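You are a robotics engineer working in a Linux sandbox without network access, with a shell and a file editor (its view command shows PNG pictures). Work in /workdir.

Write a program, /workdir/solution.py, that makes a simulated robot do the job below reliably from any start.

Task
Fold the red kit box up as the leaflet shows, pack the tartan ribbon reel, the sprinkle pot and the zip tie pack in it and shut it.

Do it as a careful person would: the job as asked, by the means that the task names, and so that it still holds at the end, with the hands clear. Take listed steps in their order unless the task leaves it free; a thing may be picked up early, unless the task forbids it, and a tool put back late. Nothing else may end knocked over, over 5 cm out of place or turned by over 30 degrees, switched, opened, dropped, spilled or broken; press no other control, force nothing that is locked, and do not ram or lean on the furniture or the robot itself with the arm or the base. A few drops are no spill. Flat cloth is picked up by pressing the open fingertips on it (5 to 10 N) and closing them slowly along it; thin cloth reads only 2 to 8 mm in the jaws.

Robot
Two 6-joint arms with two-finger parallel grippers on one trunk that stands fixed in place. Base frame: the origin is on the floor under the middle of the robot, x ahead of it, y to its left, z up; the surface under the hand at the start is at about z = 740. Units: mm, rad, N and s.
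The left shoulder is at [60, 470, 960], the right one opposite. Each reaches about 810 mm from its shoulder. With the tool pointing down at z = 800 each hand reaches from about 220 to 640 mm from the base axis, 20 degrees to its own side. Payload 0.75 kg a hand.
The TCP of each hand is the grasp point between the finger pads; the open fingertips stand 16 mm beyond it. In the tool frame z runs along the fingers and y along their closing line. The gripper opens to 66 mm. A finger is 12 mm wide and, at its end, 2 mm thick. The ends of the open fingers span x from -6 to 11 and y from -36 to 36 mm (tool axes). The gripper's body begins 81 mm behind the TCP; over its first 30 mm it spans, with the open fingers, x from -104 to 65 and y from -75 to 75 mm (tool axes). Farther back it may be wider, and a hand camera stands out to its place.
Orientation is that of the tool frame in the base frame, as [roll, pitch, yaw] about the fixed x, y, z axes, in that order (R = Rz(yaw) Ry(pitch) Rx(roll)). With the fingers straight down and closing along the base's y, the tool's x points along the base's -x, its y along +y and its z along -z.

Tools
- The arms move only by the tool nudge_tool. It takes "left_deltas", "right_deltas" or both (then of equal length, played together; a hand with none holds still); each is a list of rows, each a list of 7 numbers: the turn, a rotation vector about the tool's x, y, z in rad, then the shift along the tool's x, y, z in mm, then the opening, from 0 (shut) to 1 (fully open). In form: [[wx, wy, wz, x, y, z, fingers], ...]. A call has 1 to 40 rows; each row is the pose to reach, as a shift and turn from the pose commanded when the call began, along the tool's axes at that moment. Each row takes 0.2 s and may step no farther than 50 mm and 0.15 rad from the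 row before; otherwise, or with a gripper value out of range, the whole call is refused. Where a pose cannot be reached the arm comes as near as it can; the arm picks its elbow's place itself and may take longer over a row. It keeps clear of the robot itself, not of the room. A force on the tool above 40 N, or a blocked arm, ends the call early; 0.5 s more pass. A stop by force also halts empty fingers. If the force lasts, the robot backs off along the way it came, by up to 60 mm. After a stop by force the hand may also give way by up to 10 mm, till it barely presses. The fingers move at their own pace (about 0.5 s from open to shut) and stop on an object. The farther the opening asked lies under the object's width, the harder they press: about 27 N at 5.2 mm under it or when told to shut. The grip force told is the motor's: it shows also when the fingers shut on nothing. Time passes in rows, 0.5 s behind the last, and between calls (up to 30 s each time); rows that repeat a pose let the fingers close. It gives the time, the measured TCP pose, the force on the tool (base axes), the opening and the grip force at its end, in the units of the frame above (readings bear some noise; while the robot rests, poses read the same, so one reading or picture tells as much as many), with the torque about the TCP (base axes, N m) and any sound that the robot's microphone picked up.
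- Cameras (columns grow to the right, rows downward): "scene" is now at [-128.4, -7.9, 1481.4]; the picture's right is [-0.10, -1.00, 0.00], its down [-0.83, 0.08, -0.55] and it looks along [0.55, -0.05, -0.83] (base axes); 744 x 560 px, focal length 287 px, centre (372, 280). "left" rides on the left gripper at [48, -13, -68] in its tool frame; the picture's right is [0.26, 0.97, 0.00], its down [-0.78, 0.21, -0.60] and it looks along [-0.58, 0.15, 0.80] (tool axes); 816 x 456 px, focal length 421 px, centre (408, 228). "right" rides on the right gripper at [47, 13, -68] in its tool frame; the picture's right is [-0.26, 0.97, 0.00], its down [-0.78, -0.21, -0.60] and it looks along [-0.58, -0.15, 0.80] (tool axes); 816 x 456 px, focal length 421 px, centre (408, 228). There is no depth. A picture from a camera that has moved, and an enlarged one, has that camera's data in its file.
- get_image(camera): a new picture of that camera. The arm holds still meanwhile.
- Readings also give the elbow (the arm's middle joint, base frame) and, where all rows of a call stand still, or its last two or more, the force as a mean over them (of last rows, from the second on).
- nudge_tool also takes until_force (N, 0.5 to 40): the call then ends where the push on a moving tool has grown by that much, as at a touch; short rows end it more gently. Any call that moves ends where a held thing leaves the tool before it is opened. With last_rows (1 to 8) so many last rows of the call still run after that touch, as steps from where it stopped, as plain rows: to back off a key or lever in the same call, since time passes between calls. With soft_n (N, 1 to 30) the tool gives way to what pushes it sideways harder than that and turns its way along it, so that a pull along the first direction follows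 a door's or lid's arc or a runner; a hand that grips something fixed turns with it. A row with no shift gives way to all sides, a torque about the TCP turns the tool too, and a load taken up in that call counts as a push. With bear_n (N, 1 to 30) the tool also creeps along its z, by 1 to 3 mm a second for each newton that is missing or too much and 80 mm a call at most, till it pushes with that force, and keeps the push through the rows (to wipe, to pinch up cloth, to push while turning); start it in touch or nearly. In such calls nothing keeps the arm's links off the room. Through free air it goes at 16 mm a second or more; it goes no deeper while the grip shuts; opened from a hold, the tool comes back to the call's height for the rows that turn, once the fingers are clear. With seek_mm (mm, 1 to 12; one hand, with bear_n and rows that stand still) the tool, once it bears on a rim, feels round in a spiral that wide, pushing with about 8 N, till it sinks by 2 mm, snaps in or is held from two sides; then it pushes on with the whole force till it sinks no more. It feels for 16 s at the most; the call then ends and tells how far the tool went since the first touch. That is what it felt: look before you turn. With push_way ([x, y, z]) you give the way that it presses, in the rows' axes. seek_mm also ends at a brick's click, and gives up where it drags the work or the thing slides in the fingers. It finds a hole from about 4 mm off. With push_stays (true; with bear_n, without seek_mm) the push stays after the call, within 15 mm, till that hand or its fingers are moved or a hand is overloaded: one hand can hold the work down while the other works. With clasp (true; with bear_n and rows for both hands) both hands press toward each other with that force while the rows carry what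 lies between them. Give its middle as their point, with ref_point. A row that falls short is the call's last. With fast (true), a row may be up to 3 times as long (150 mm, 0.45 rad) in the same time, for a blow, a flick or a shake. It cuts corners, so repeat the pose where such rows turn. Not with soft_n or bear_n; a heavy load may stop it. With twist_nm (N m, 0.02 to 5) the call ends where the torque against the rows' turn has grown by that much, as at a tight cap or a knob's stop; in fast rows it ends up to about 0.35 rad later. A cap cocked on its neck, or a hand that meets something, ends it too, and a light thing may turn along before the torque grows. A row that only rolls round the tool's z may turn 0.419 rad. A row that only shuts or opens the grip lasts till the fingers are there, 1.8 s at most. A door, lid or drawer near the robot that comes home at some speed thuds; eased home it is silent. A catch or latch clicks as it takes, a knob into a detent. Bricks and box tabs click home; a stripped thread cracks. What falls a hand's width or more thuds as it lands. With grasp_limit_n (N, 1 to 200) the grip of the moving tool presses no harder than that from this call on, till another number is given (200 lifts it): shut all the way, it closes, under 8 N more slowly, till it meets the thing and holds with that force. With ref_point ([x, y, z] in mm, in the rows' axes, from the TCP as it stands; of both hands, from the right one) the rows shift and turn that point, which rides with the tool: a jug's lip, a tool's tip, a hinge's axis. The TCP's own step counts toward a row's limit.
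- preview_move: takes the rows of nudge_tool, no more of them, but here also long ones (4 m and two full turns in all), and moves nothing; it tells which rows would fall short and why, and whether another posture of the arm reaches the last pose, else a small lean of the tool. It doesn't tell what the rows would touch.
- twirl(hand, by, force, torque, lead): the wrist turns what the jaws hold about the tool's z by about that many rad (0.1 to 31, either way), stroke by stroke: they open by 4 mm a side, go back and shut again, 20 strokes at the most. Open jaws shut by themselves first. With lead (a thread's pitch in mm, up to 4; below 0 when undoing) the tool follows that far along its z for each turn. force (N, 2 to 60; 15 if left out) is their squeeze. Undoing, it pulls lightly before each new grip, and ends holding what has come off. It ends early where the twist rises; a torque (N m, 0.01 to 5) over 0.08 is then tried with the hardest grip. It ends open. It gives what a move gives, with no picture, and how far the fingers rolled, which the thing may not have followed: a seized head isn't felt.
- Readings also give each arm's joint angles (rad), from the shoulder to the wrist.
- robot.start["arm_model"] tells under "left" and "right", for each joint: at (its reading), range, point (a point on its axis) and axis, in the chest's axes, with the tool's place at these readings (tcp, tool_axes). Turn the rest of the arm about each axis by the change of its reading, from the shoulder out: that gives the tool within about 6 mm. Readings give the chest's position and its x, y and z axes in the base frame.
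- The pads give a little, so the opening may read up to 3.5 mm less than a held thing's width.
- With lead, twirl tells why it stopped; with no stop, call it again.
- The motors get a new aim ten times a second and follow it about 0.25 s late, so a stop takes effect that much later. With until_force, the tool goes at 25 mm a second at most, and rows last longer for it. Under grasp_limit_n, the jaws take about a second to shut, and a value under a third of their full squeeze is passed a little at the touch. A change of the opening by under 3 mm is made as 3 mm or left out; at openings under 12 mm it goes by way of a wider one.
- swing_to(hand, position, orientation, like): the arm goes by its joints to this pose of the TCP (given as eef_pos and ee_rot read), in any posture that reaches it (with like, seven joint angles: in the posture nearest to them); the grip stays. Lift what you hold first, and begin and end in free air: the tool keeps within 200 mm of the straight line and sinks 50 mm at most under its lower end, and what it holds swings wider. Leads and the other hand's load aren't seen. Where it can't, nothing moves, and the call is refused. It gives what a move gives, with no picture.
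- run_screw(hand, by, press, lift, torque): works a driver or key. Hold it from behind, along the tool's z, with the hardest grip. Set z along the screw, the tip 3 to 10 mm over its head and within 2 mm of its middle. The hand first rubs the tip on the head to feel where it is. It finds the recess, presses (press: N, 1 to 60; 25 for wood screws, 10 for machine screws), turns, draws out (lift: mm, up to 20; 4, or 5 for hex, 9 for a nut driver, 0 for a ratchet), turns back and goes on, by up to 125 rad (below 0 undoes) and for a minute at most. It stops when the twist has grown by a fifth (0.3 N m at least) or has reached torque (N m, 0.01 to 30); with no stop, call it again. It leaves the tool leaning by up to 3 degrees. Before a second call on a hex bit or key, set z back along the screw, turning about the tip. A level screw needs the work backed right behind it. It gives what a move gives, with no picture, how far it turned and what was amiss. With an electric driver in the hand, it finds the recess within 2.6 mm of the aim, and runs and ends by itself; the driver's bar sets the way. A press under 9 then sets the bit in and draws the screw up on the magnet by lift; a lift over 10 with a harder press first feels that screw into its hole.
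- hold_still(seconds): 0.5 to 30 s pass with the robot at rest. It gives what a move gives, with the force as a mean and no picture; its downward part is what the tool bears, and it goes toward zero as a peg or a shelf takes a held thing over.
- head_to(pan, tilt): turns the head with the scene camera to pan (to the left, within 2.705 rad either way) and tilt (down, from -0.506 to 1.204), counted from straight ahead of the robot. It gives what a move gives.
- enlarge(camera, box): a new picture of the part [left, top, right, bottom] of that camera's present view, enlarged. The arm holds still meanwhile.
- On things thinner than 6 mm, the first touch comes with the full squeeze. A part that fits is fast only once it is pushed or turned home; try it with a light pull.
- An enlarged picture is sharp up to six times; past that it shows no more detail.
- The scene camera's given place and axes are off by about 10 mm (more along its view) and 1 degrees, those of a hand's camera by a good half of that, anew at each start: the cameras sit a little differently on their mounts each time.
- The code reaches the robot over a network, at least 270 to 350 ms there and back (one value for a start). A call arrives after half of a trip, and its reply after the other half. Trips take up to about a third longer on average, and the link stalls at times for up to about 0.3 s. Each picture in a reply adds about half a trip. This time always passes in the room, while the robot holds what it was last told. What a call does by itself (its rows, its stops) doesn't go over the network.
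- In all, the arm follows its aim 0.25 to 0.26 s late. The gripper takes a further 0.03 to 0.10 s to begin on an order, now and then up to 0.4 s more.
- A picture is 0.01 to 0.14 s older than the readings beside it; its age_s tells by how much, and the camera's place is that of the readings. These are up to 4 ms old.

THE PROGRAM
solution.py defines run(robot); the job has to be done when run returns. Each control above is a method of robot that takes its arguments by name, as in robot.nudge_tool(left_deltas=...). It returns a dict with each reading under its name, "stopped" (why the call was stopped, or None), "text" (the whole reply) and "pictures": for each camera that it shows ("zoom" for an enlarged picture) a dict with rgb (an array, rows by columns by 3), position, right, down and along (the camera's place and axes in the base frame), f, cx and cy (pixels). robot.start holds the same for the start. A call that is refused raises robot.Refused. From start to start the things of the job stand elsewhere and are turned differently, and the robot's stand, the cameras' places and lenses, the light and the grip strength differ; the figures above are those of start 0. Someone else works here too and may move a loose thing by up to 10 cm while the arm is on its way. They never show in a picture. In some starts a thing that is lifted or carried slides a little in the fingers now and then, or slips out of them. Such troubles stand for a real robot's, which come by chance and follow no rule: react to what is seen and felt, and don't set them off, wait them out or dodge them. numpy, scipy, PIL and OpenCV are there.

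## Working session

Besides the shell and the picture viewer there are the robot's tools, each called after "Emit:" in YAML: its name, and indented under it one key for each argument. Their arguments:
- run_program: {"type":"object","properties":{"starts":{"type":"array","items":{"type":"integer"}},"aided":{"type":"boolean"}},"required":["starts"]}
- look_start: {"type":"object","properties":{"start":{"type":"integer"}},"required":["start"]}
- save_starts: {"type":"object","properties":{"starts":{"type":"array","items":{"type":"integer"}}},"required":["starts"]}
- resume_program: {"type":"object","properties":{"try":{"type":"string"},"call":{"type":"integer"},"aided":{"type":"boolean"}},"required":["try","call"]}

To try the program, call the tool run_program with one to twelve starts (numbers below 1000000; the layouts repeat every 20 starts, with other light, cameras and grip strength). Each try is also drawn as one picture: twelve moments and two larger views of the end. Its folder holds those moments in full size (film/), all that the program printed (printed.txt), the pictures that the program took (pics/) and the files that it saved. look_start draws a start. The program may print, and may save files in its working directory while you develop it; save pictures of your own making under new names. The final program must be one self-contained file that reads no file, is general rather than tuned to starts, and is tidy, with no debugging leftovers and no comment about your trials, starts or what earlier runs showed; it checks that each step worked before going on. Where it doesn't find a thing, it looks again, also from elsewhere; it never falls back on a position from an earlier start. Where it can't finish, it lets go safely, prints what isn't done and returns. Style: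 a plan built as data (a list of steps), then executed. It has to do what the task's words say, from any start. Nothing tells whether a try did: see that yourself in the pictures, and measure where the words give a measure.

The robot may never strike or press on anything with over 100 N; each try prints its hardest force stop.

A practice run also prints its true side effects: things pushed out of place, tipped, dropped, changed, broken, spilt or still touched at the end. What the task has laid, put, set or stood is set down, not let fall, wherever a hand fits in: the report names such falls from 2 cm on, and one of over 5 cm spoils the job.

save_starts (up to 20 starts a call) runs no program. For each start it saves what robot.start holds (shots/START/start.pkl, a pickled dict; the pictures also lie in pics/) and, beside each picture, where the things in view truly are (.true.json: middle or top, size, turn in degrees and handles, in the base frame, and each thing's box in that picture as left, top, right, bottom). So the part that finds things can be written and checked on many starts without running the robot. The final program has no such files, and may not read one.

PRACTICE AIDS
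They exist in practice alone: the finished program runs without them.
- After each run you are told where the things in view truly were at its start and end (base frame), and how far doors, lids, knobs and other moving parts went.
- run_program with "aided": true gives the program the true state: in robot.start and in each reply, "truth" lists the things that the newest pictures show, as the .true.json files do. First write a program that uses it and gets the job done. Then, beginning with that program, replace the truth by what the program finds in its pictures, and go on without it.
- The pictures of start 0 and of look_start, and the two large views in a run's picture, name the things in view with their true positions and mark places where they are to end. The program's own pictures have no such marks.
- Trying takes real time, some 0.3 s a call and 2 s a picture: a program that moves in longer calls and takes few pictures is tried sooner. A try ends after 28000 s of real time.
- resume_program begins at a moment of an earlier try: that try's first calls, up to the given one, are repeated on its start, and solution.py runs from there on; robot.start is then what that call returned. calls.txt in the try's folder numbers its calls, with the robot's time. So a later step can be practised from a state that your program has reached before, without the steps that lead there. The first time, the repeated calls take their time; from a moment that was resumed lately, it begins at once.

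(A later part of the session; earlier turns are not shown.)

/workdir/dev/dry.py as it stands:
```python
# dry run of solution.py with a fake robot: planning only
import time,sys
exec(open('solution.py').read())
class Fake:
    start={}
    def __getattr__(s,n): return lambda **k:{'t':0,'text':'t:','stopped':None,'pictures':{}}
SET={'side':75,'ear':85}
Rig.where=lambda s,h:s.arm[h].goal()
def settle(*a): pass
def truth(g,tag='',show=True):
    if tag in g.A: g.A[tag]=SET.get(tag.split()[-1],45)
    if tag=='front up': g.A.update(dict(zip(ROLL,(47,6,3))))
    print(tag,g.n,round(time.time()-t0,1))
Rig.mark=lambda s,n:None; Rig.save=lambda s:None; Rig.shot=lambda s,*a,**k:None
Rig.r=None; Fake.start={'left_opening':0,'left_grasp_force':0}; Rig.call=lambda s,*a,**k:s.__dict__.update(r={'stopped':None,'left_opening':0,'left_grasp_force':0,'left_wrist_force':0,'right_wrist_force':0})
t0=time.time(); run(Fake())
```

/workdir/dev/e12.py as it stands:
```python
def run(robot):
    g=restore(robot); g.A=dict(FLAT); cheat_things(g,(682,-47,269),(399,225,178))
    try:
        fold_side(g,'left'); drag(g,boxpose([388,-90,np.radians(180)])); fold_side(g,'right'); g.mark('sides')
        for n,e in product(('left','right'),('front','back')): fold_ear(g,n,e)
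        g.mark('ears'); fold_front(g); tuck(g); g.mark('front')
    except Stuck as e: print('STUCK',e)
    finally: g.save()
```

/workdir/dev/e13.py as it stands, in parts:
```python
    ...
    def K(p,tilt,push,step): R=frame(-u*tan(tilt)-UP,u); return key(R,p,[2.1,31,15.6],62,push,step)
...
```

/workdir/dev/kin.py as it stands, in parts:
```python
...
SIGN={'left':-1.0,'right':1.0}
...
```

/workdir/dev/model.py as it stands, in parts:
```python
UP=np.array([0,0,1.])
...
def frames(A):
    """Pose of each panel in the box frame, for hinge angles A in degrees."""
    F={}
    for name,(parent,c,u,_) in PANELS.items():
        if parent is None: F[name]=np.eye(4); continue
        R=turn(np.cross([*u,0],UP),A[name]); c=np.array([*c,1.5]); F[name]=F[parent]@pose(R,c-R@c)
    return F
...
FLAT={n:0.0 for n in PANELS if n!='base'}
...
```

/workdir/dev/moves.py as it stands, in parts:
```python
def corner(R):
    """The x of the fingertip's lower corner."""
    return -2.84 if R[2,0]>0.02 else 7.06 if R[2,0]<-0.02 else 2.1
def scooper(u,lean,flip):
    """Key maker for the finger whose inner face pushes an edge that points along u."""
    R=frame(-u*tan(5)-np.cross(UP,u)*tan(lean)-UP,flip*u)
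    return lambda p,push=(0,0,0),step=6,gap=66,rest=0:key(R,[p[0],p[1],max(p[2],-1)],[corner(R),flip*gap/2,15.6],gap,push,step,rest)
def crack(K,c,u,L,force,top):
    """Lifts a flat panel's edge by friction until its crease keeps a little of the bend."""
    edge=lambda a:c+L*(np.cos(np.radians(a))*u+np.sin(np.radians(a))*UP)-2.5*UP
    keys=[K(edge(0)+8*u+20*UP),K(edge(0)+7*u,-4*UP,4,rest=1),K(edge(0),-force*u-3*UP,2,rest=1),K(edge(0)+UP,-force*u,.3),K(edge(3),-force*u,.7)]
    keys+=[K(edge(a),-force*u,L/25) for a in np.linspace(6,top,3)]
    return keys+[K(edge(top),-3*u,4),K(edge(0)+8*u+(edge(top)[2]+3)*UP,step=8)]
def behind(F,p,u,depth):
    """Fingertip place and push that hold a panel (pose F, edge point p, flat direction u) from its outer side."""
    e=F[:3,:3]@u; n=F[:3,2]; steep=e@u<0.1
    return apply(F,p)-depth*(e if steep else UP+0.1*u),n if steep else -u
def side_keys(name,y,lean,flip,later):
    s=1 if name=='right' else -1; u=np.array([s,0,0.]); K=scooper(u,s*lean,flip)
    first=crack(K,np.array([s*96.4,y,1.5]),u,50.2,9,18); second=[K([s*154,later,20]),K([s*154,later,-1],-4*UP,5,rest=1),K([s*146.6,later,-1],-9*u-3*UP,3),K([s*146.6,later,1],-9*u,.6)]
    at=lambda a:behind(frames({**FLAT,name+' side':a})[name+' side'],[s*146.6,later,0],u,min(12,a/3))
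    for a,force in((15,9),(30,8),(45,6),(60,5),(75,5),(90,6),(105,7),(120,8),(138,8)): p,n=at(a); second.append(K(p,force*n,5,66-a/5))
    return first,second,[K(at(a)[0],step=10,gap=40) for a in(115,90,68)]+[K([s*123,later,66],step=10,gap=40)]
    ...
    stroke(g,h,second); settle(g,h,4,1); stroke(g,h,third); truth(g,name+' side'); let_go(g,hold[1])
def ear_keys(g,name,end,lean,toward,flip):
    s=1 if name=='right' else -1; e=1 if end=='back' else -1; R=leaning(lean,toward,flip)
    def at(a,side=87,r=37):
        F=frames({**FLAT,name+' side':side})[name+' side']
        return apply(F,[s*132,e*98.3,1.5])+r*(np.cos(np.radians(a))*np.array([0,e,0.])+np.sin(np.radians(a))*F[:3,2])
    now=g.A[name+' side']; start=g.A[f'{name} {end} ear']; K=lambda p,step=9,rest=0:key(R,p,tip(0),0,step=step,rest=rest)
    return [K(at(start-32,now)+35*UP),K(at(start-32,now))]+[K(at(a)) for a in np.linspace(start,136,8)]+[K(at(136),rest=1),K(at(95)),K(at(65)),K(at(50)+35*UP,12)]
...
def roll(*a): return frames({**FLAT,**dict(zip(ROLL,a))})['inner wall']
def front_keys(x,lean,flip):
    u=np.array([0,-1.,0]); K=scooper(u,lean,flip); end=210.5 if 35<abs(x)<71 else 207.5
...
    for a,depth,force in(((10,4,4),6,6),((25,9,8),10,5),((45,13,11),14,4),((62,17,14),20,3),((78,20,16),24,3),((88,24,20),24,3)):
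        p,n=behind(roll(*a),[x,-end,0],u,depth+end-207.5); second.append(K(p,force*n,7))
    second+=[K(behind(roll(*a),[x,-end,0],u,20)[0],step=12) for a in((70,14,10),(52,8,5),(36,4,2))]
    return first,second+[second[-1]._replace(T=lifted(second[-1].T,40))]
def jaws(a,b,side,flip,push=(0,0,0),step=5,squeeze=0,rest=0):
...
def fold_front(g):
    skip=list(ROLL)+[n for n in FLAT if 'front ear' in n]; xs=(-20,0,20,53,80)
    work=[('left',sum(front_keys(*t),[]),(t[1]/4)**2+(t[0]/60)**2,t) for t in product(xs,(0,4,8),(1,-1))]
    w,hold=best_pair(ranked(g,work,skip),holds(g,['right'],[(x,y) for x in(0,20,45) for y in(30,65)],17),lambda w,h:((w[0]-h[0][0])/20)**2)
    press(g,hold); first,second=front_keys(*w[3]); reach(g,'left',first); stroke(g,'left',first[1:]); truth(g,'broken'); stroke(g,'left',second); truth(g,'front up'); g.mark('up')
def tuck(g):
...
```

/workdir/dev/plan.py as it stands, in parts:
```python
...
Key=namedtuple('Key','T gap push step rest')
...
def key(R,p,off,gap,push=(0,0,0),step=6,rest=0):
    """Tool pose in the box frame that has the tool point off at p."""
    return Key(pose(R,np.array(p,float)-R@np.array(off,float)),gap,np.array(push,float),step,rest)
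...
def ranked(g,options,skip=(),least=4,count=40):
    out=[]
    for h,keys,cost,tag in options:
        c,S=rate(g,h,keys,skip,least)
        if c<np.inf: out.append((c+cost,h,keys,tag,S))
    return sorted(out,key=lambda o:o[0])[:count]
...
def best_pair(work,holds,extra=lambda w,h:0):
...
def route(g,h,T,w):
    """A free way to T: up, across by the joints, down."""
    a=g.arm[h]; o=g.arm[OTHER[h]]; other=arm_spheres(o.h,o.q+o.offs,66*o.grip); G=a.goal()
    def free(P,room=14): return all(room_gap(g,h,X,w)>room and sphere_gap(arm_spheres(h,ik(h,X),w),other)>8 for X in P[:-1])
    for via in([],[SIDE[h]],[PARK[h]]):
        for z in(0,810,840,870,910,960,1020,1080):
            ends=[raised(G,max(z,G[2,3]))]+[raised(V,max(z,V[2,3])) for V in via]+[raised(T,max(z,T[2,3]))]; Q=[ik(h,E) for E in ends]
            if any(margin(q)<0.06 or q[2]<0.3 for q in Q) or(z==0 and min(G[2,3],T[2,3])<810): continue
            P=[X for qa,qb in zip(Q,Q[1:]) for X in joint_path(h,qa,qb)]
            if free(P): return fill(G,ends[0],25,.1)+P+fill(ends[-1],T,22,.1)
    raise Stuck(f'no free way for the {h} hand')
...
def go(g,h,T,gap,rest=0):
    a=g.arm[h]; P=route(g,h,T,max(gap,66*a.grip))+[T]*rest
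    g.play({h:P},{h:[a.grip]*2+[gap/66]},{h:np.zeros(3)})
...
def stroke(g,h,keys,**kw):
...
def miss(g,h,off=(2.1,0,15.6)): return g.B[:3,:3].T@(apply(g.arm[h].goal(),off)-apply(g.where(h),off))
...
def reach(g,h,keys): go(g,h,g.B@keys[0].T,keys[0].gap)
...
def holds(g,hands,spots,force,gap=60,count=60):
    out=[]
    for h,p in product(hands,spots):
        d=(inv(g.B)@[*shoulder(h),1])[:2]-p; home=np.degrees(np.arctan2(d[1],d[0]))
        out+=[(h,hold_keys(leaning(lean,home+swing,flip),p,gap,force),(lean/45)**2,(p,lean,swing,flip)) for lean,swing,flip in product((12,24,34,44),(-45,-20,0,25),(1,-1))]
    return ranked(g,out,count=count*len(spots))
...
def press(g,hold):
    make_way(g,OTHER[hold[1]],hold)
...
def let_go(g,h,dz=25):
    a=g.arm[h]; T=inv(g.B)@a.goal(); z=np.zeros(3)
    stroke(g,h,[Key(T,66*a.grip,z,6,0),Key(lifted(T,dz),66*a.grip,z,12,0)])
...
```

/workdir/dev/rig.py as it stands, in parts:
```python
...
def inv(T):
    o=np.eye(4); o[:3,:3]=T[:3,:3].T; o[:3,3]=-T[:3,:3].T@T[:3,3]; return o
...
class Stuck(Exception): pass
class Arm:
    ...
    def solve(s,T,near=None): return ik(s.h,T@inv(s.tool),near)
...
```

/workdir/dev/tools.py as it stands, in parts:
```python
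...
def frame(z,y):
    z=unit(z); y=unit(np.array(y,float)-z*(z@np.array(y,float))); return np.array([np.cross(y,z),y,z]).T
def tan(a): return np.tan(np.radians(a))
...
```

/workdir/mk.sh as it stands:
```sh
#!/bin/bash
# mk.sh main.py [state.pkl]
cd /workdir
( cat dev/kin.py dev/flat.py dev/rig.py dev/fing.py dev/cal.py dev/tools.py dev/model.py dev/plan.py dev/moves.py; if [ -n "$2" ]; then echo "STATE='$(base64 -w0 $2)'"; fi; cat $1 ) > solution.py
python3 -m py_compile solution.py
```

View /workdir/pics/m.png

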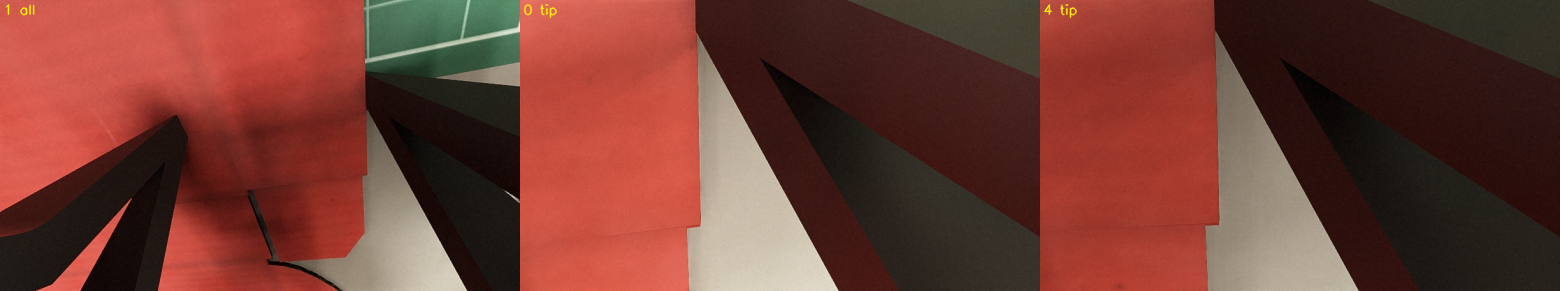

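```bash
cd /workdir
python3 - <<'E'
s=open('dev/moves.py').read()
a=s.index('def scooper'); b=s.index('def behind')
s=s[:a]+'''def scooper(u,lean,flip):
    """Key maker for the finger whose inner face pushes an edge that points along u."""
    R=frame(-u*tan(4.5)-np.cross(UP,u)*tan(lean)-UP,flip*u)
    return lambda p,push=(0,0,0),step=6,gap=62,rest=0:key(R,[p[0],p[1],max(p[2],-1)],[corner(R),flip*gap/2,15.6],gap,push,step,rest)
def crack_keys(K,c,u,L,force,top):
    """Lifts a flat panel's edge by friction until its crease keeps a little of the bend."""
    def at(a,step):
        e=np.cos(np.radians(a))*u+np.sin(np.radians(a))*UP; n=np.sin(np.radians(-a))*u+np.cos(np.radians(a))*UP
        return K(c+L*e-2.3*n,-force*(1-a/120)*e+min(1,a/13)*230/L*n,step)
    p=c+L*u-2.5*UP; high=p+7*u+(L*np.sin(np.radians(top))+4)*UP
    keys=[K(high),K(p+7*u,-3*UP,5,rest=1),K(p,-force/2*u-3*UP,2),K(p,-force*u-2*UP,2),at(1.5,.5)]+[at(a,L/22) for a in np.linspace(6,top,4)]
    return keys,[keys[-1]._replace(push=keys[-1].push/4),K(high,step=8)]
def crack(g,h,make,force):
    for attempt in range(4):
        keys,back=make(force+2*attempt); reach(g,h,keys); stroke(g,h,keys[1:]); felt=g.r[h+'_grasp_force']; print('   felt',felt,miss(g,h).round(1),end=' '); stroke(g,h,back); truth(g,'cracked')
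        if felt>0.8: return
    raise Stuck('the edge slips off the finger')
'''+s[b:]
a=s.index('def side_keys'); b=s.index('def ear_keys')
s=s[:a]+'''def side_keys(name,y,lean,flip,later,force=18):
    s=1 if name=='right' else -1; u=np.array([s,0,0.]); K=scooper(u,s*lean,flip)
    keys=[K([s*153.6,later,30]),K([s*153.6,later,-1],-2*UP,5,rest=1),K([s*146.6,later,-1],-8*u-UP,3)]
    at=lambda a:behind(frames({**FLAT,name+' side':a})[name+' side'],[s*146.6,later,0],u,12)
    for a,push in((20,9),(30,8),(45,7),(60,6),(75,6),(90,6),(105,7),(120,8),(138,8)): p,n=at(a); keys.append(K(p,push*n,5,62-a/6))
    return *crack_keys(K,np.array([s*96.4,y,1.5]),u,50.2,force,32),keys,[K(at(a)[0],step=10,gap=40) for a in(115,90,68)]+[K([s*123,later,66],step=10,gap=40)]
def fold_side(g,name):
    s=1 if name=='right' else -1; skip=[name+n for n in(' side',' front ear',' back ear')]; ys=(-80,-40,0,40,80)
    tags=[(h,(y,lean*SIGN[h],flip,np.clip(y+on*SIGN[h],-85,85))) for h,y,lean,flip,on in product(SIGN,ys,(0,4,8),(1,-1),(0,45))]
    work=[(h,sum(side_keys(name,*t),[]),(t[1]/3)**2+abs(t[3]-t[0])/60,t) for h,t in tags]
    w,hold=best_pair(ranked(g,work,skip,least=2,count=80),holds(g,SIGN,[(-s*x,y) for y in ys for x in(45,)],21),lambda w,h:((w[0]-h[0][1])/20)**2)
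    press(g,hold); h=w[1]; crack(g,h,lambda force:side_keys(name,*w[3],force)[:2],18); over,back=side_keys(name,*w[3])[2:]
    stroke(g,h,over); settle(g,h,5,1); stroke(g,h,back); truth(g,name+' side'); let_go(g,hold[1])
'''+s[b:]
s=s.replace("def front_keys(x,lean,flip):","def front_keys(x,lean,flip,force=12):")
s=s.replace("first=crack(K,np.array([x,-101.7,1.5]),u,end-101.7,7,16); second=[K([x,-end-8,20]),K([x,-end-8,-1],-5*UP,5,rest=1),K([x,-end,-1],-6*u-3*UP,3)]","first=crack_keys(K,np.array([x,-101.7,1.5]),u,end-101.7,force,26); second=[K([x,-end-8,40]),K([x,-end-8,-1],-2*UP,6,rest=1),K([x,-end,-1],-5*u-UP,3)]")
s=s.replace("return first,second+[second[-1]","return *first,second+[second[-1]")
s=s.replace("first,second=front_keys(*w[3]); reach(g,'left',first); stroke(g,'left',first[1:]); truth(g,'broken'); stroke(g,'left',second);","crack(g,'left',lambda force:front_keys(*w[3],force)[:2],12); stroke(g,'left',front_keys(*w[3])[2]);")
open('dev/moves.py','w').write(s)
s=open('dev/plan.py').read()
s=s.replace("""    a=g.arm[h]; P=route(""","""    a=g.arm[h]
    if np.abs(a.solve(T)-a.q-a.offs).max()<0.06: return stroke(g,h,[Key(inv(g.B)@T,gap,np.zeros(3),8,0)])
    P=route(""")
open('dev/plan.py','w').write(s)
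E
sed -i "s/'left_grasp_force':0,'left_wrist/'left_grasp_force':2,'right_grasp_force':2,'left_wrist/" dev/dry.py
./mk.sh dev/e12.py runs/011_start14/state_cal.pkl; python3 dev/dry.py | grep -E "pair|STUCK"
```

```text
  pair 3.6 r 2.0 (40,0,1,85) l 1.6 ((45,40),44,25,-1) gap 40
  pair -2.0 l -0.9 ((0,-180),6,-45,1) r -1.1 ((-60,230),6,-45,1) gap 254
  pair 7.9 r 2.9 (0,0,-1,45) l 0.9 ((-45,-40),34,-20,1) gap 30
  pair 3.3 l 3.3 (25,0,-1) r 0.1 ((0,50),12,25,1) gap 38
  pair 0.4 r 0.0 (3,40,1) l 0.3 ((0,-50),24,25,-1) gap 41
  pair 1.2 l 1.0 (14,40,1) r 0.1 ((0,50),12,0,-1) gap 31
  pair 1.0 r 0.0 (3,40,1) l 0.4 ((0,-50),24,0,-1) gap 27
  pair 2.6 l 1.6 (20,0,-1) r 0.3 ((20,65),12,25,1) gap 25
```

Emit:
resume_program:
  try: "011_start14"
  call: 37
  aided: true

```text
start 14: the program ran to its end; ended at 451 s after 103 calls; force stops 0; side effects: kit box inner is still touched; picture: runs/037_start14/film.png
truly, at the start (base frame, mm): red kit box middle [374.0, -83.0, 741.0], turned -180.0 degrees; tartan ribbon reel middle [309.0, 228.0, 756.0], turned -92.0 degrees; red kit box inside top [374.0, -85.0, 743.0], turned -180.0 degrees; sprinkle pot middle [394.0, 225.0, 757.0], turned -92.0 degrees; zip tie pack middle [479.0, 222.0, 754.0], turned -92.0 degrees; towel middle [480.0, 433.0, 761.0], its own corners [[614.0, 447.0, 742.0], [541.0, 495.0, 741.0], [345.0, 369.0, 763.0], [471.0, 448.0, 783.0]], 21% lying open; trims tray middle [399.0, 225.0, 746.0], turned -92.0 degrees; red kit box front wall middle [373.0, 44.0, 741.0], turned to -0.0 degrees (shut 90.0, open 0.0); red kit box right side middle [252.0, -84.0, 741.0], turned to 0.0 degrees (shut 90.0, open 0.0); red kit box wall top middle [373.0, 73.0, 741.0], turned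 to -0.0 degrees (shut 90.0, open 0.0); red kit box right front ear middle [251.0, 44.0, 741.0], turned to -0.0 degrees (shut 90.0, open 0.0); red kit box left side middle [496.0, -83.0, 741.0], turned to 0.0 degrees (shut 90.0, open 0.0); red kit box inner wall middle [373.0, 101.0, 741.0], turned to 0.0 degrees (shut 90.0, open 0.0); red kit box back wall middle [375.0, -211.0, 741.0], turned to -0.0 degrees (shut 90.0, open 0.0); red kit box left front ear middle [495.0, 45.0, 741.0], turned to -0.0 degrees (shut 90.0, open 0.0); red kit box right back ear middle [253.0, -211.0, 741.0], turned to 0.0 degrees (shut 90.0, open 0.0)
truly, at the end (base frame, mm): red kit box middle [433.0, -98.0, 741.0], turned -175.0 degrees; tartan ribbon reel middle [309.0, 228.0, 756.0], turned -92.0 degrees; red kit box inside top [433.0, -100.0, 743.0], turned -175.0 degrees; sprinkle pot middle [394.0, 225.0, 757.0], turned -92.0 degrees; zip tie pack middle [479.0, 222.0, 754.0], turned -92.0 degrees; red kit box inner wall middle [426.0, -11.0, 813.0], turned to 3.8 degrees (shut 90.0, open 0.0); red kit box wall top middle [424.0, 10.0, 794.0], turned to 54.9 degrees (shut 90.0, open 0.0); red kit box right back ear middle [362.0, -210.0, 775.0], turned to 74.1 degrees (shut 90.0, open 0.0); red kit box front wall middle [424.0, 8.0, 767.0], turned to 79.8 degrees (shut 90.0, open 0.0); red kit box right front ear middle [347.0, -7.0, 775.0], turned to 91.9 degrees (shut 90.0, open 0.0); red kit box right side middle [328.0, -106.0, 766.0], turned to 70.1 degrees (shut 90.0, open 0.0); red kit box back wall middle [443.0, -225.0, 741.0], turned to -0.0 degrees (shut 90.0, open 0.0); red kit box left front ear middle [503.0, 5.0, 776.0], turned to 92.4 degrees (shut 90.0, open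 0.0); red kit box left back ear middle [522.0, -200.0, 775.0], turned to 67.7 degrees (shut 90.0, open 0.0); red kit box left side middle [538.0, -90.0, 766.0], turned to 69.2 degrees (shut 90.0, open 0.0); red kit box lid middle [452.0, -347.0, 741.0], turned to 0.0 degrees (shut 90.0, open 0.0)
truly, parts that move: red kit box front wall turns from 90 (shut) to 0 (open) degrees: -0 at the start, -0 to 100.4 on the way, 79.8 at the end; red kit box right side turns from 90 (shut) to 0 (open) degrees: 0 at the start, 0 to 135.2 on the way, 70.1 at the end; red kit box wall top turns from 90 (shut) to 0 (open) degrees: -0 at the start, -0.4 to 75.7 on the way, 54.9 at the end; red kit box right front ear turns from 90 (shut) to 0 (open) degrees: -0 at the start, -1.2 to 136.2 on the way, 91.9 at the end; red kit box left side turns from 90 (shut) to 0 (open) degrees: 0 at the start, 0 to 134 on the way, 69.2 at the end; red kit box inner wall turns from 90 (shut) to 0 (open) degrees: 0 at the start, -0.3 to 11.6 on the way, 3.8 at the end; red kit box back wall turns from 90 (shut) to 0 (open) degrees: -0 at the start, -0 to -0 on the way, -0 at the end; red kit box left front ear turns from 90 (shut) to 0 (open) degrees: -0 at the start, -0.1 to 135.8 on the way, 92.4 at the end
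5, 23.2]
   felt 0.0 [-22.3   8.2  11.5] cracked [366. -86.] 180.4 
   felt 6.2 [-6.6 -1.7  6.8] cracked [360. -89.] 180.4 ls=5
   miss [-3.2  0.7 -1.9] 39.2 0.2
left side [359. -90.] 179.8 ls=68
  pair -2.0 l -0.9 ((0,-180),6,-45,1) r -1.1 ((-60,230),6,-45,1) gap 259
dragged [390. -90.] 180.1 ls?68
  pair 7.2 r 2.2 (0,0,-1,45) l 0.8 ((-45,-40),34,-20,1) gap 30
   held [10.0, -12.1, 19.0]
   felt 0.1 [19.  -3.6 -3.4] cracked [403. -87.] 181.6 ls=68
   felt 0.1 [20.1 -5.4 -3.8] cracked [418. -85.] 183.0 ls=68
   felt 3.4 [10.3 -5.6  3.3] cracked [432. -84.] 184.5 rs=8 ls=67
   miss [ 2.3  1.1 -1.3] 40.3 1.0
right side [436. -83.] 185.3 rs=69 ls=67
MARK sides 79
  pair 3.8 l 3.7 (25,0,-1) r 0.1 ((0,50),12,25,1) gap 44
   held [5.8, 4.9, 20.9]
left front ear [431. -89.] 185.3 rs=69 ls=62 lfe=63
  pair 4.8 r 4.5 (14,-40,1) l 0.4 ((30,-50),24,-20,1) gap 33
   held [1.7, -0.8, 19.0]
left back ear [431. -90.] 185.4 rs=69 ls=66 lfe=63 lbe=68
  pair 1.1 l 1.0 (14,40,1) r 0.1 ((0,50),12,25,1) gap 41
   held [4.8, 1.4, 19.9]
right front ear [431. -90.] 185.4 rs=69 rfe=73 ls=66 lfe=63 lbe=68
  pair 1.0 r 0.0 (3,-40,1) l 0.8 ((0,-50),24,-20,-1) gap 31
   held [-3.0, 2.2, 21.5]
right back ear [431. -91.] 185.3 rs=69 rfe=73 rbe=74 ls=66 lfe=63 lbe=68
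MARK ears 108
  pair 3.5 l 2.1 (53,0,-1) r 0.2 ((45,65),12,0,-1) gap 23
   held [6.8, 4.7, 20.5]
   felt 0.1 [ -4.6 -10.3  -3.9] cracked [432. -93.] 185.0 rs=69 rfe=73 rbe=74 ls=66 lfe=63 lbe=68
   felt 2.7 [-1.8 -6.1 -2.4] cracked [432. -95.] 184.9 rs=69 rfe=73 rbe=74 ls=66 lfe=63 lbe=68
front up [433. -95.] 184.5 fw=25 wt=35 rs=69 rfe=73 rbe=74 ls=66 lfe=63 lbe=68
MARK up 122
3.228308634777086 (20, 0, -1)
[2.7 2.  0.7] 38.6 0.0  [432. -95.] 184.4 fw=50 wt=56 iw=5 rs=69 rfe=73 rbe=74 ls=63 lfe=67 lbe=68
[  2.6  -4.6 -12.1] 38.1 0.1  [432. -95.] 184.5 fw=89 wt=42 rs=67 rfe=102 rbe=74 ls=63 lfe=103 lbe=68
[  3.   -6.4 -17. ] 40.6 0.2  [432. -95.] 184.4 fw=92 wt=50 iw=5 rs=68 rfe=112 rbe=74 ls=65 lfe=114 lbe=68
[  2.9 -10.5 -26.1] 37.6 0.1  [432. -95.] 184.5 fw=98 wt=53 iw=6 rs=72 rfe=124 rbe=74 ls=69 lfe=127 lbe=68
[  3.3 -15.1 -34.6] 27.0 1.6  [432. -95.] 184.4 fw=100 wt=57 iw=8 rs=72 rfe=136 rbe=74 ls=73 lfe=136 lbe=68
[  3.2 -19.5 -40. ] 10.6 3.8  [432. -95.] 184.5 fw=89 wt=72 iw=9 rs=74 rfe=131 rbe=74 ls=74 lfe=131 lbe=68
[  3.3 -19.4 -40.1] 3.7 3.2  [432. -95.] 184.4 fw=85 wt=76 iw=9 rs=75 rfe=129 rbe=74 ls=75 lfe=128 lbe=68
tucked [432. -95.] 184.5 fw=81 wt=56 iw=4 rs=70 rfe=95 rbe=74 ls=69 lfe=96 lbe=68
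MARK front 140
```

```bash
cd /workdir && ls runs | tail -5 && wc -l dev/*.py
```

```text
033_start14
034_start14
035_start14
036_start14
037_start14
   50 dev/base0.py
   44 dev/cal.py
    5 dev/crop.py
   16 dev/dry.py
   36 dev/e1.py
   22 dev/e10.py
   20 dev/e11.py
    8 dev/e12.py
   18 dev/e13.py
   16 dev/e2.py
   15 dev/e3.py
   20 dev/e4.py
    4 dev/e5.py
   18 dev/e6.py
   16 dev/e7.py
   27 dev/e8.py
   23 dev/e9.py
   29 dev/fing.py
   61 dev/flat.py
   39 dev/kin.py
    8 dev/lay.py
   42 dev/model.py
   12 dev/mont.py
   96 dev/moves.py
  132 dev/plan.py
  105 dev/rig.py
   13 dev/show.py
   11 dev/t1.py
   16 dev/t10.py
   26 dev/t2.py
   14 dev/t3.py
   42 dev/t4.py
   16 dev/t5.py
   21 dev/t6.py
   12 dev/t7.py
    9 dev/t8.py
   38 dev/t9.py
   49 dev/tools.py
   14 dev/top.py
 1163 total
```

```bash
cd /workdir && cat dev/model.py dev/plan.py
```

```text
UP=np.array([0,0,1.])
def both(half): return half+[(-x,y) for x,y in half[::-1]]
PANELS={'base':(None,(0,0),(0,1),both([(96.4,-101.7),(96.4,101.7)])),
 'front wall':('base',(0,-101.7),(0,-1),both([(97.5,-152.6),(97.5,-101.7)])),
 'wall top':('front wall',(0,-152.6),(0,-1),both([(93,-159.5),(93,-152.6)])),
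 'inner wall':('wall top',(0,-159.5),(0,-1),both([(90.3,-207.5),(93,-159.5)])),
 'back wall':('base',(0,101.7),(0,1),both([(96,101.7),(96,152.7)])),
 'lid':('back wall',(0,152.7),(0,1),both([(92,152.7),(92,346)])),
 'lid flap':('lid',(0,346),(0,1),both([(86.5,346),(75.5,389)]))}
for name,s in(('right',1),('left',-1)):
    flip=lambda P:[(s*x,y) for x,y in P][::s]
    PANELS[name+' side']=('base',(s*96.4,0),(s,0),flip([(96.4,-98.3),(146.6,-98.3),(146.6,98.3),(96.4,98.3)]))
    PANELS[name+' front ear']=(name+' side',(s*121,-98.3),(0,-1),flip([(99.4,-157.3),(134.5,-157.3),(144.3,-138),(144.3,-98.3),(99.4,-98.3)]))
    PANELS[name+' back ear']=(name+' side',(s*121,98.3),(0,1),flip([(99.4,98.3),(144.5,98.3),(144.5,137),(135,156.3),(99.4,156.3)]))
    PANELS[name+' lid wing']=('lid',(s*92,250),(s,0),flip([(92,158.5),(100,160),(109,166),(117.5,176),(126,189.5),(134.5,206),(134.5,322.5),(92,338.5)]))
def turn(axis,deg): return Rot.from_rotvec(np.radians(deg)*np.array(axis,float)).as_matrix()
def frames(A):
    """Pose of each panel in the box frame, for hinge angles A in degrees."""
    F={}
    for name,(parent,c,u,_) in PANELS.items():
        if parent is None: F[name]=np.eye(4); continue
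        R=turn(np.cross([*u,0],UP),A[name]); c=np.array([*c,1.5]); F[name]=F[parent]@pose(R,c-R@c)
    return F
def apply(T,P): return np.asarray(P,float)@T[:3,:3].T+T[:3,3]
FLAT={n:0.0 for n in PANELS if n!='base'}
def box_distance(P,lo,hi):
    d=np.maximum(np.array(lo)-P,P-np.array(hi)); return np.linalg.norm(np.maximum(d,0),axis=-1)+np.minimum(d.max(-1),0)
def hand_points(h,w):
    """Outline points of the hand in the tool frame; the first 16 are near the fingertips."""
    P=[(x,s*(w/2+y),15.6-d) for d in(0,10,22,36,50,66,86) for s in(1,-1) for x in(-2.84-.365*min(d,70),7.06+.194*d) for y in(.1*d,1.75+.46*min(d,62))]
    P+=[(x,y,z) for x in(-25,25) for y in np.linspace(-75,75,7) for z in(-76,-102)]
    P+=[(x,13*SIGN[h]+y,z) for x,z in((38,-62),(65,-82),(60,-110)) for y in(-22,22)]
    P+=[(x,y,z) for x in(-104,-65) for y in(-30,30) for z in(-90,-135)]
    return np.array(P,float)
def arm_spheres(h,q,w):
    T,o,_=fk(h,q,True)
    S=[(0,s*(w/2+y),z,r) for s in(1,-1) for y,z,r in((2,8,8),(7,-12,14),(13,-35,21),(17,-60,27))]
    S+=[(0,y,-88,28) for y in(-55,-28,0,28,55)]+[(48,13*SIGN[h],-84,30),(-48,0,-112,32),(-80,0,-112,32),(0,0,-125,42),(0,0,-165,42),(0,0,-205,48)]
    S=np.array(S,float); fore=o[3]+np.array([.15,.35,.55,.75,1])[:,None]*(o[2]-o[3])
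    return np.r_[np.c_[apply(T,S[:,:3]),S[:,3]],np.c_[fore,[45]*5]]
def sphere_gap(A,B):
    return (np.linalg.norm(A[:,None,:3]-B[None,:,:3],axis=-1)-A[:,None,3]-B[None,:,3]).min()
from collections import namedtuple
from itertools import product
TABLE=740.0
Key=namedtuple('Key','T gap push step rest')
OTHER={'left':'right','right':'left'}
def key(R,p,off,gap,push=(0,0,0),step=6,rest=0):
    """Tool pose in the box frame that has the tool point off at p."""
    return Key(pose(R,np.array(p,float)-R@np.array(off,float)),gap,np.array(push,float),step,rest)
def tip(gap,side=0): return np.array([2.1,side*gap/2,15.6])
def shoulder(h): return np.array([60,-470*SIGN[h],960.])
def room_gap(g,h,T,w,skip=(),A=None):
    """Least distance of the hand from the platform, the things on the table and the raised panels."""
    P=apply(T,hand_points(h,w))
    d=[box_distance(P,(-400,-700,0),(176,700,833)).min(),P[24:,2].min()-TABLE]
    d+=[box_distance(apply(inv(F),P),lo,hi).min() for F,lo,hi in g.things.values()]
    Q=apply(inv(g.B),P)
    for name,F in frames(A or g.A).items():
        O=np.array(PANELS[name][3])
        if name not in skip and apply(F,np.c_[O,np.full(len(O),3)])[:,2].max()>8:
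            d.append(box_distance(apply(inv(F),Q),[*O.min(0),0],[*O.max(0),3]).min())
    return min(d)
def strain(h,q):
    """How awkward a posture is; infinite where it is of no use."""
    if q is None or margin(q)<0.1 or q[2]<0.5 or q[4]<0.25: return np.inf
    return (max(0,1.2-q[2])/0.35)**2+(max(0,0.55-q[4])/0.2)**2+(max(0,0.35-margin(q))/0.2)**2+(max(0,abs(q[3])-0.8)/0.6)**2
def rate(g,h,keys,skip=(),least=4):
    cost=0; spheres=[]; last=None; gap=np.inf
    for k in keys[::max(1,len(keys)//7)]+keys[-1:]:
        T=g.B@k.T; q=ik(h,T); cost=max(cost,strain(h,q))
        if cost==np.inf or(last is not None and np.abs(q-last)[[3,5]].max()>2): return np.inf,None
        gap=min(gap,room_gap(g,h,T,k.gap,skip))
        if gap<least: return np.inf,None
        spheres.append(arm_spheres(h,q,k.gap)); last=q
    return cost+(max(0,16-gap)/6)**2,np.concatenate(spheres)
def ranked(g,options,skip=(),least=4,count=40):
    out=[]
    for h,keys,cost,tag in options:
        c,S=rate(g,h,keys,skip,least)
        if c<np.inf: out.append((c+cost,h,keys,tag,S))
    return sorted(out,key=lambda o:o[0])[:count]
def apart(A,B):
    gap=sphere_gap(A,B); return np.inf if gap<6 else(max(0,35-gap)/12)**2
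def best_pair(work,holds,extra=lambda w,h:0):
    best=(np.inf,None,None)
    for w,h in product(work,holds):
        c=w[0]+h[0]
        if w[1]!=h[1] and c<best[0]:
            c+=extra(w[3],h[3])
            if c<best[0]: c+=apart(w[4],h[4])
            if c<best[0]: best=(c,w,h)
    if best[1] is None: raise Stuck('no posture for the two hands')
    print('  pair %.1f'%best[0],*['%s %.1f %s'%(o[1][0],o[0],short(o[3])) for o in best[1:]],'gap',round(sphere_gap(best[1][4],best[2][4])))
    return best[1],best[2]
def joint_path(h,qa,qb):
    n=int(max(np.abs(qa-qb).max()/0.11,steps(fk(h,qa),fk(h,qb),38,0.125)))+1
    return [fk(h,qa+(qb-qa)*k/n) for k in range(1,n+1)]
def lifted(T,dz): return pose(T[:3,:3],T[:3,3]+dz*UP)
def route(g,h,T,w):
    """A free way to T: up, across by the joints, down."""
    a=g.arm[h]; o=g.arm[OTHER[h]]; other=arm_spheres(o.h,o.q+o.offs,66*o.grip); G=a.goal()
    def free(P,room=14): return all(room_gap(g,h,X,w)>room and sphere_gap(arm_spheres(h,ik(h,X),w),other)>8 for X in P[:-1])
    for via in([],[SIDE[h]],[PARK[h]]):
        for z in(0,810,840,870,910,960,1020,1080):
            ends=[raised(G,max(z,G[2,3]))]+[raised(V,max(z,V[2,3])) for V in via]+[raised(T,max(z,T[2,3]))]; Q=[ik(h,E) for E in ends]
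            if any(margin(q)<0.06 or q[2]<0.3 for q in Q) or(z==0 and min(G[2,3],T[2,3])<810): continue
            P=[X for qa,qb in zip(Q,Q[1:]) for X in joint_path(h,qa,qb)]
            if free(P): return fill(G,ends[0],25,.1)+P+fill(ends[-1],T,22,.1)
    raise Stuck(f'no free way for the {h} hand')
SIDE={'left':pose(DOWN,[340,260,960]),'right':pose(DOWN,[340,-380,960])}
def go(g,h,T,gap,rest=0):
    a=g.arm[h]
    if np.abs(a.solve(T)-a.q-a.offs).max()<0.06: return stroke(g,h,[Key(inv(g.B)@T,gap,np.zeros(3),8,0)])
    P=route(g,h,T,max(gap,66*a.grip))+[T]*rest
    g.play({h:P},{h:[a.grip]*2+[gap/66]},{h:np.zeros(3)})
def rows(g,h,keys):
    a=g.arm[h]; P=[]; W=[]; F=[]; T=a.goal(); w=66*a.grip; f=a.push
    for k in keys:
        E=g.B@k.T; e=g.B[:3,:3]@k.push; n=max(steps(T,E,k.step,k.step/90),int(np.linalg.norm(e-f)/6+.99))
        for t in np.minimum(np.arange(1,n+1+k.rest)/n,1): P.append(between(T,E,t)); W.append((w+(k.gap-w)*t)/66); F.append(f+(e-f)*t)
        T,w,f=E,k.gap,e
    return P,W,F
def stroke(g,h,keys,**kw):
    P,W,F=rows(g,h,keys); g.arm[h].trim=np.zeros(6); g.play({h:P},{h:W},{h:F},**kw)
def together(g,K,**kw):
    R={h:rows(g,h,keys) for h,keys in K.items()}; n=max(len(r[0]) for r in R.values())
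    R={h:[[v[int(np.ceil((k+1)*len(v)/n))-1] for k in range(n)] for v in r] for h,r in R.items()}
    g.play(*[{h:r[i] for h,r in R.items()} for i in range(3)],**kw)
def miss(g,h,off=(2.1,0,15.6)): return g.B[:3,:3].T@(apply(g.arm[h].goal(),off)-apply(g.where(h),off))
def settle(g,h,tol=1.5,tries=3,most=.05):
    """Leans on the joints until the hand is where it is meant to be."""
    a=g.arm[h]
    for _ in range(tries):
        print('   miss',miss(g,h).round(1),g.r[h+'_opening'],g.r[h+'_grasp_force'])
        if np.linalg.norm(miss(g,h))<tol: break
        a.trim=np.clip(getattr(a,'trim',0)+a.q+a.offs-a.solve(g.where(h),a.q),-most,most); g.play({h:[a.goal()]*2})
def reach(g,h,keys): go(g,h,g.B@keys[0].T,keys[0].gap)
def leaning(lean,toward,flip):
    """Tool orientation leaning back toward a bearing in the box frame, closing across the lean."""
    d=np.array([np.cos(np.radians(toward)),np.sin(np.radians(toward)),0]); return frame(-d*tan(lean)-UP,flip*np.cross(UP,d))
def hold_keys(R,p,gap,force):
    low=(R@np.array([[-2.84,7.06],[0,0],[15.6,15.6]]))[2].argmin(); off=[(-2.84,7.06)[low],0,15.6]
    return [key(R,[*p,22],off,gap),key(R,[*p,4],off,gap),key(R,[*p,3],off,gap,(0,0,-force))]
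def holds(g,hands,spots,force,gap=60,count=60):
    out=[]
    for h,p in product(hands,spots):
        d=(inv(g.B)@[*shoulder(h),1])[:2]-p; home=np.degrees(np.arctan2(d[1],d[0]))
        out+=[(h,hold_keys(leaning(lean,home+swing,flip),p,gap,force),(lean/45)**2,(p,lean,swing,flip)) for lean,swing,flip in product((12,24,34,44),(-45,-20,0,25),(1,-1))]
    return ranked(g,out,count=count*len(spots))
def make_way(g,h,work):
    """Takes hand h off where it stands in the way of the other hand's work."""
    a=g.arm[h]
    if sphere_gap(arm_spheres(h,a.q+a.offs,66*a.grip),work[4])<30: go(g,h,SIDE[h],66*a.grip)
def press(g,hold):
    make_way(g,OTHER[hold[1]],hold)
    h,keys=hold[1:3]; reach(g,h,keys); stroke(g,h,keys[1:]); print('   held',g.r[h+'_wrist_force'])
def let_go(g,h,dz=25):
    a=g.arm[h]; T=inv(g.B)@a.goal(); z=np.zeros(3)
    stroke(g,h,[Key(T,66*a.grip,z,6,0),Key(lifted(T,dz),66*a.grip,z,12,0)])
def truth(g,tag='',show=True):
    g.zoom((g.B@[0,40,0,1])[:3],290,tag); T={t['name'][12:]:t for t in g.log[-1]['truth'] if t['name'].startswith('red kit box')}
    for n,t in T.items():
        if 'now' in t: g.A[n]=t['now']
    F=frames(g.A); X=np.array([apply(F[n],[*PANELS[n][1],1.5]) if 'wing' not in n and 'ear' not in n else None for n in T if n in FLAT and 'wing' not in n and 'ear' not in n]+[[0,0,1.5]]*('' in T))
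    Y=np.array([T[n]['pivot'] for n in T if n in FLAT and 'wing' not in n and 'ear' not in n]+([T['']['centre']] if '' in T else []))
    x=np.r_[g.B[:2,3],np.arctan2(g.B[1,0],g.B[0,0])]
    if len(X)>1: x=least_squares(lambda x:(apply(boxpose(x),X)-Y)[:,:2].ravel(),x).x; g.B=boxpose(x)
    if show: print(tag,x[:2].round(),round(np.degrees(x[2])%360,1),' '.join(''.join(w[0] for w in n.split())+('=' if n in T else '?')+str(round(a)) for n,a in g.A.items() if abs(a)>1.5))
def cheat_things(g,leaf,tray):
    g.things={'leaflet':(pose(rz(np.radians(leaf[2]-270))@ry(np.radians(20)),[leaf[0]-118,leaf[1],TABLE]),(0,-215,-5),(60,215,285)),
              'tray':(pose(rz(np.radians(tray[2])),[tray[0],tray[1],TABLE]),(-140,-80,0),(140,80,12)),
              'items':(pose(rz(np.radians(tray[2])),[tray[0],tray[1],TABLE]),(-118,-56,0),(118,56,31))}
def short(t): return '('+','.join(short(v) for v in t)+')' if isinstance(t,(tuple,list,np.ndarray)) else t if isinstance(t,str) else '%g'%round(float(t),1)
```

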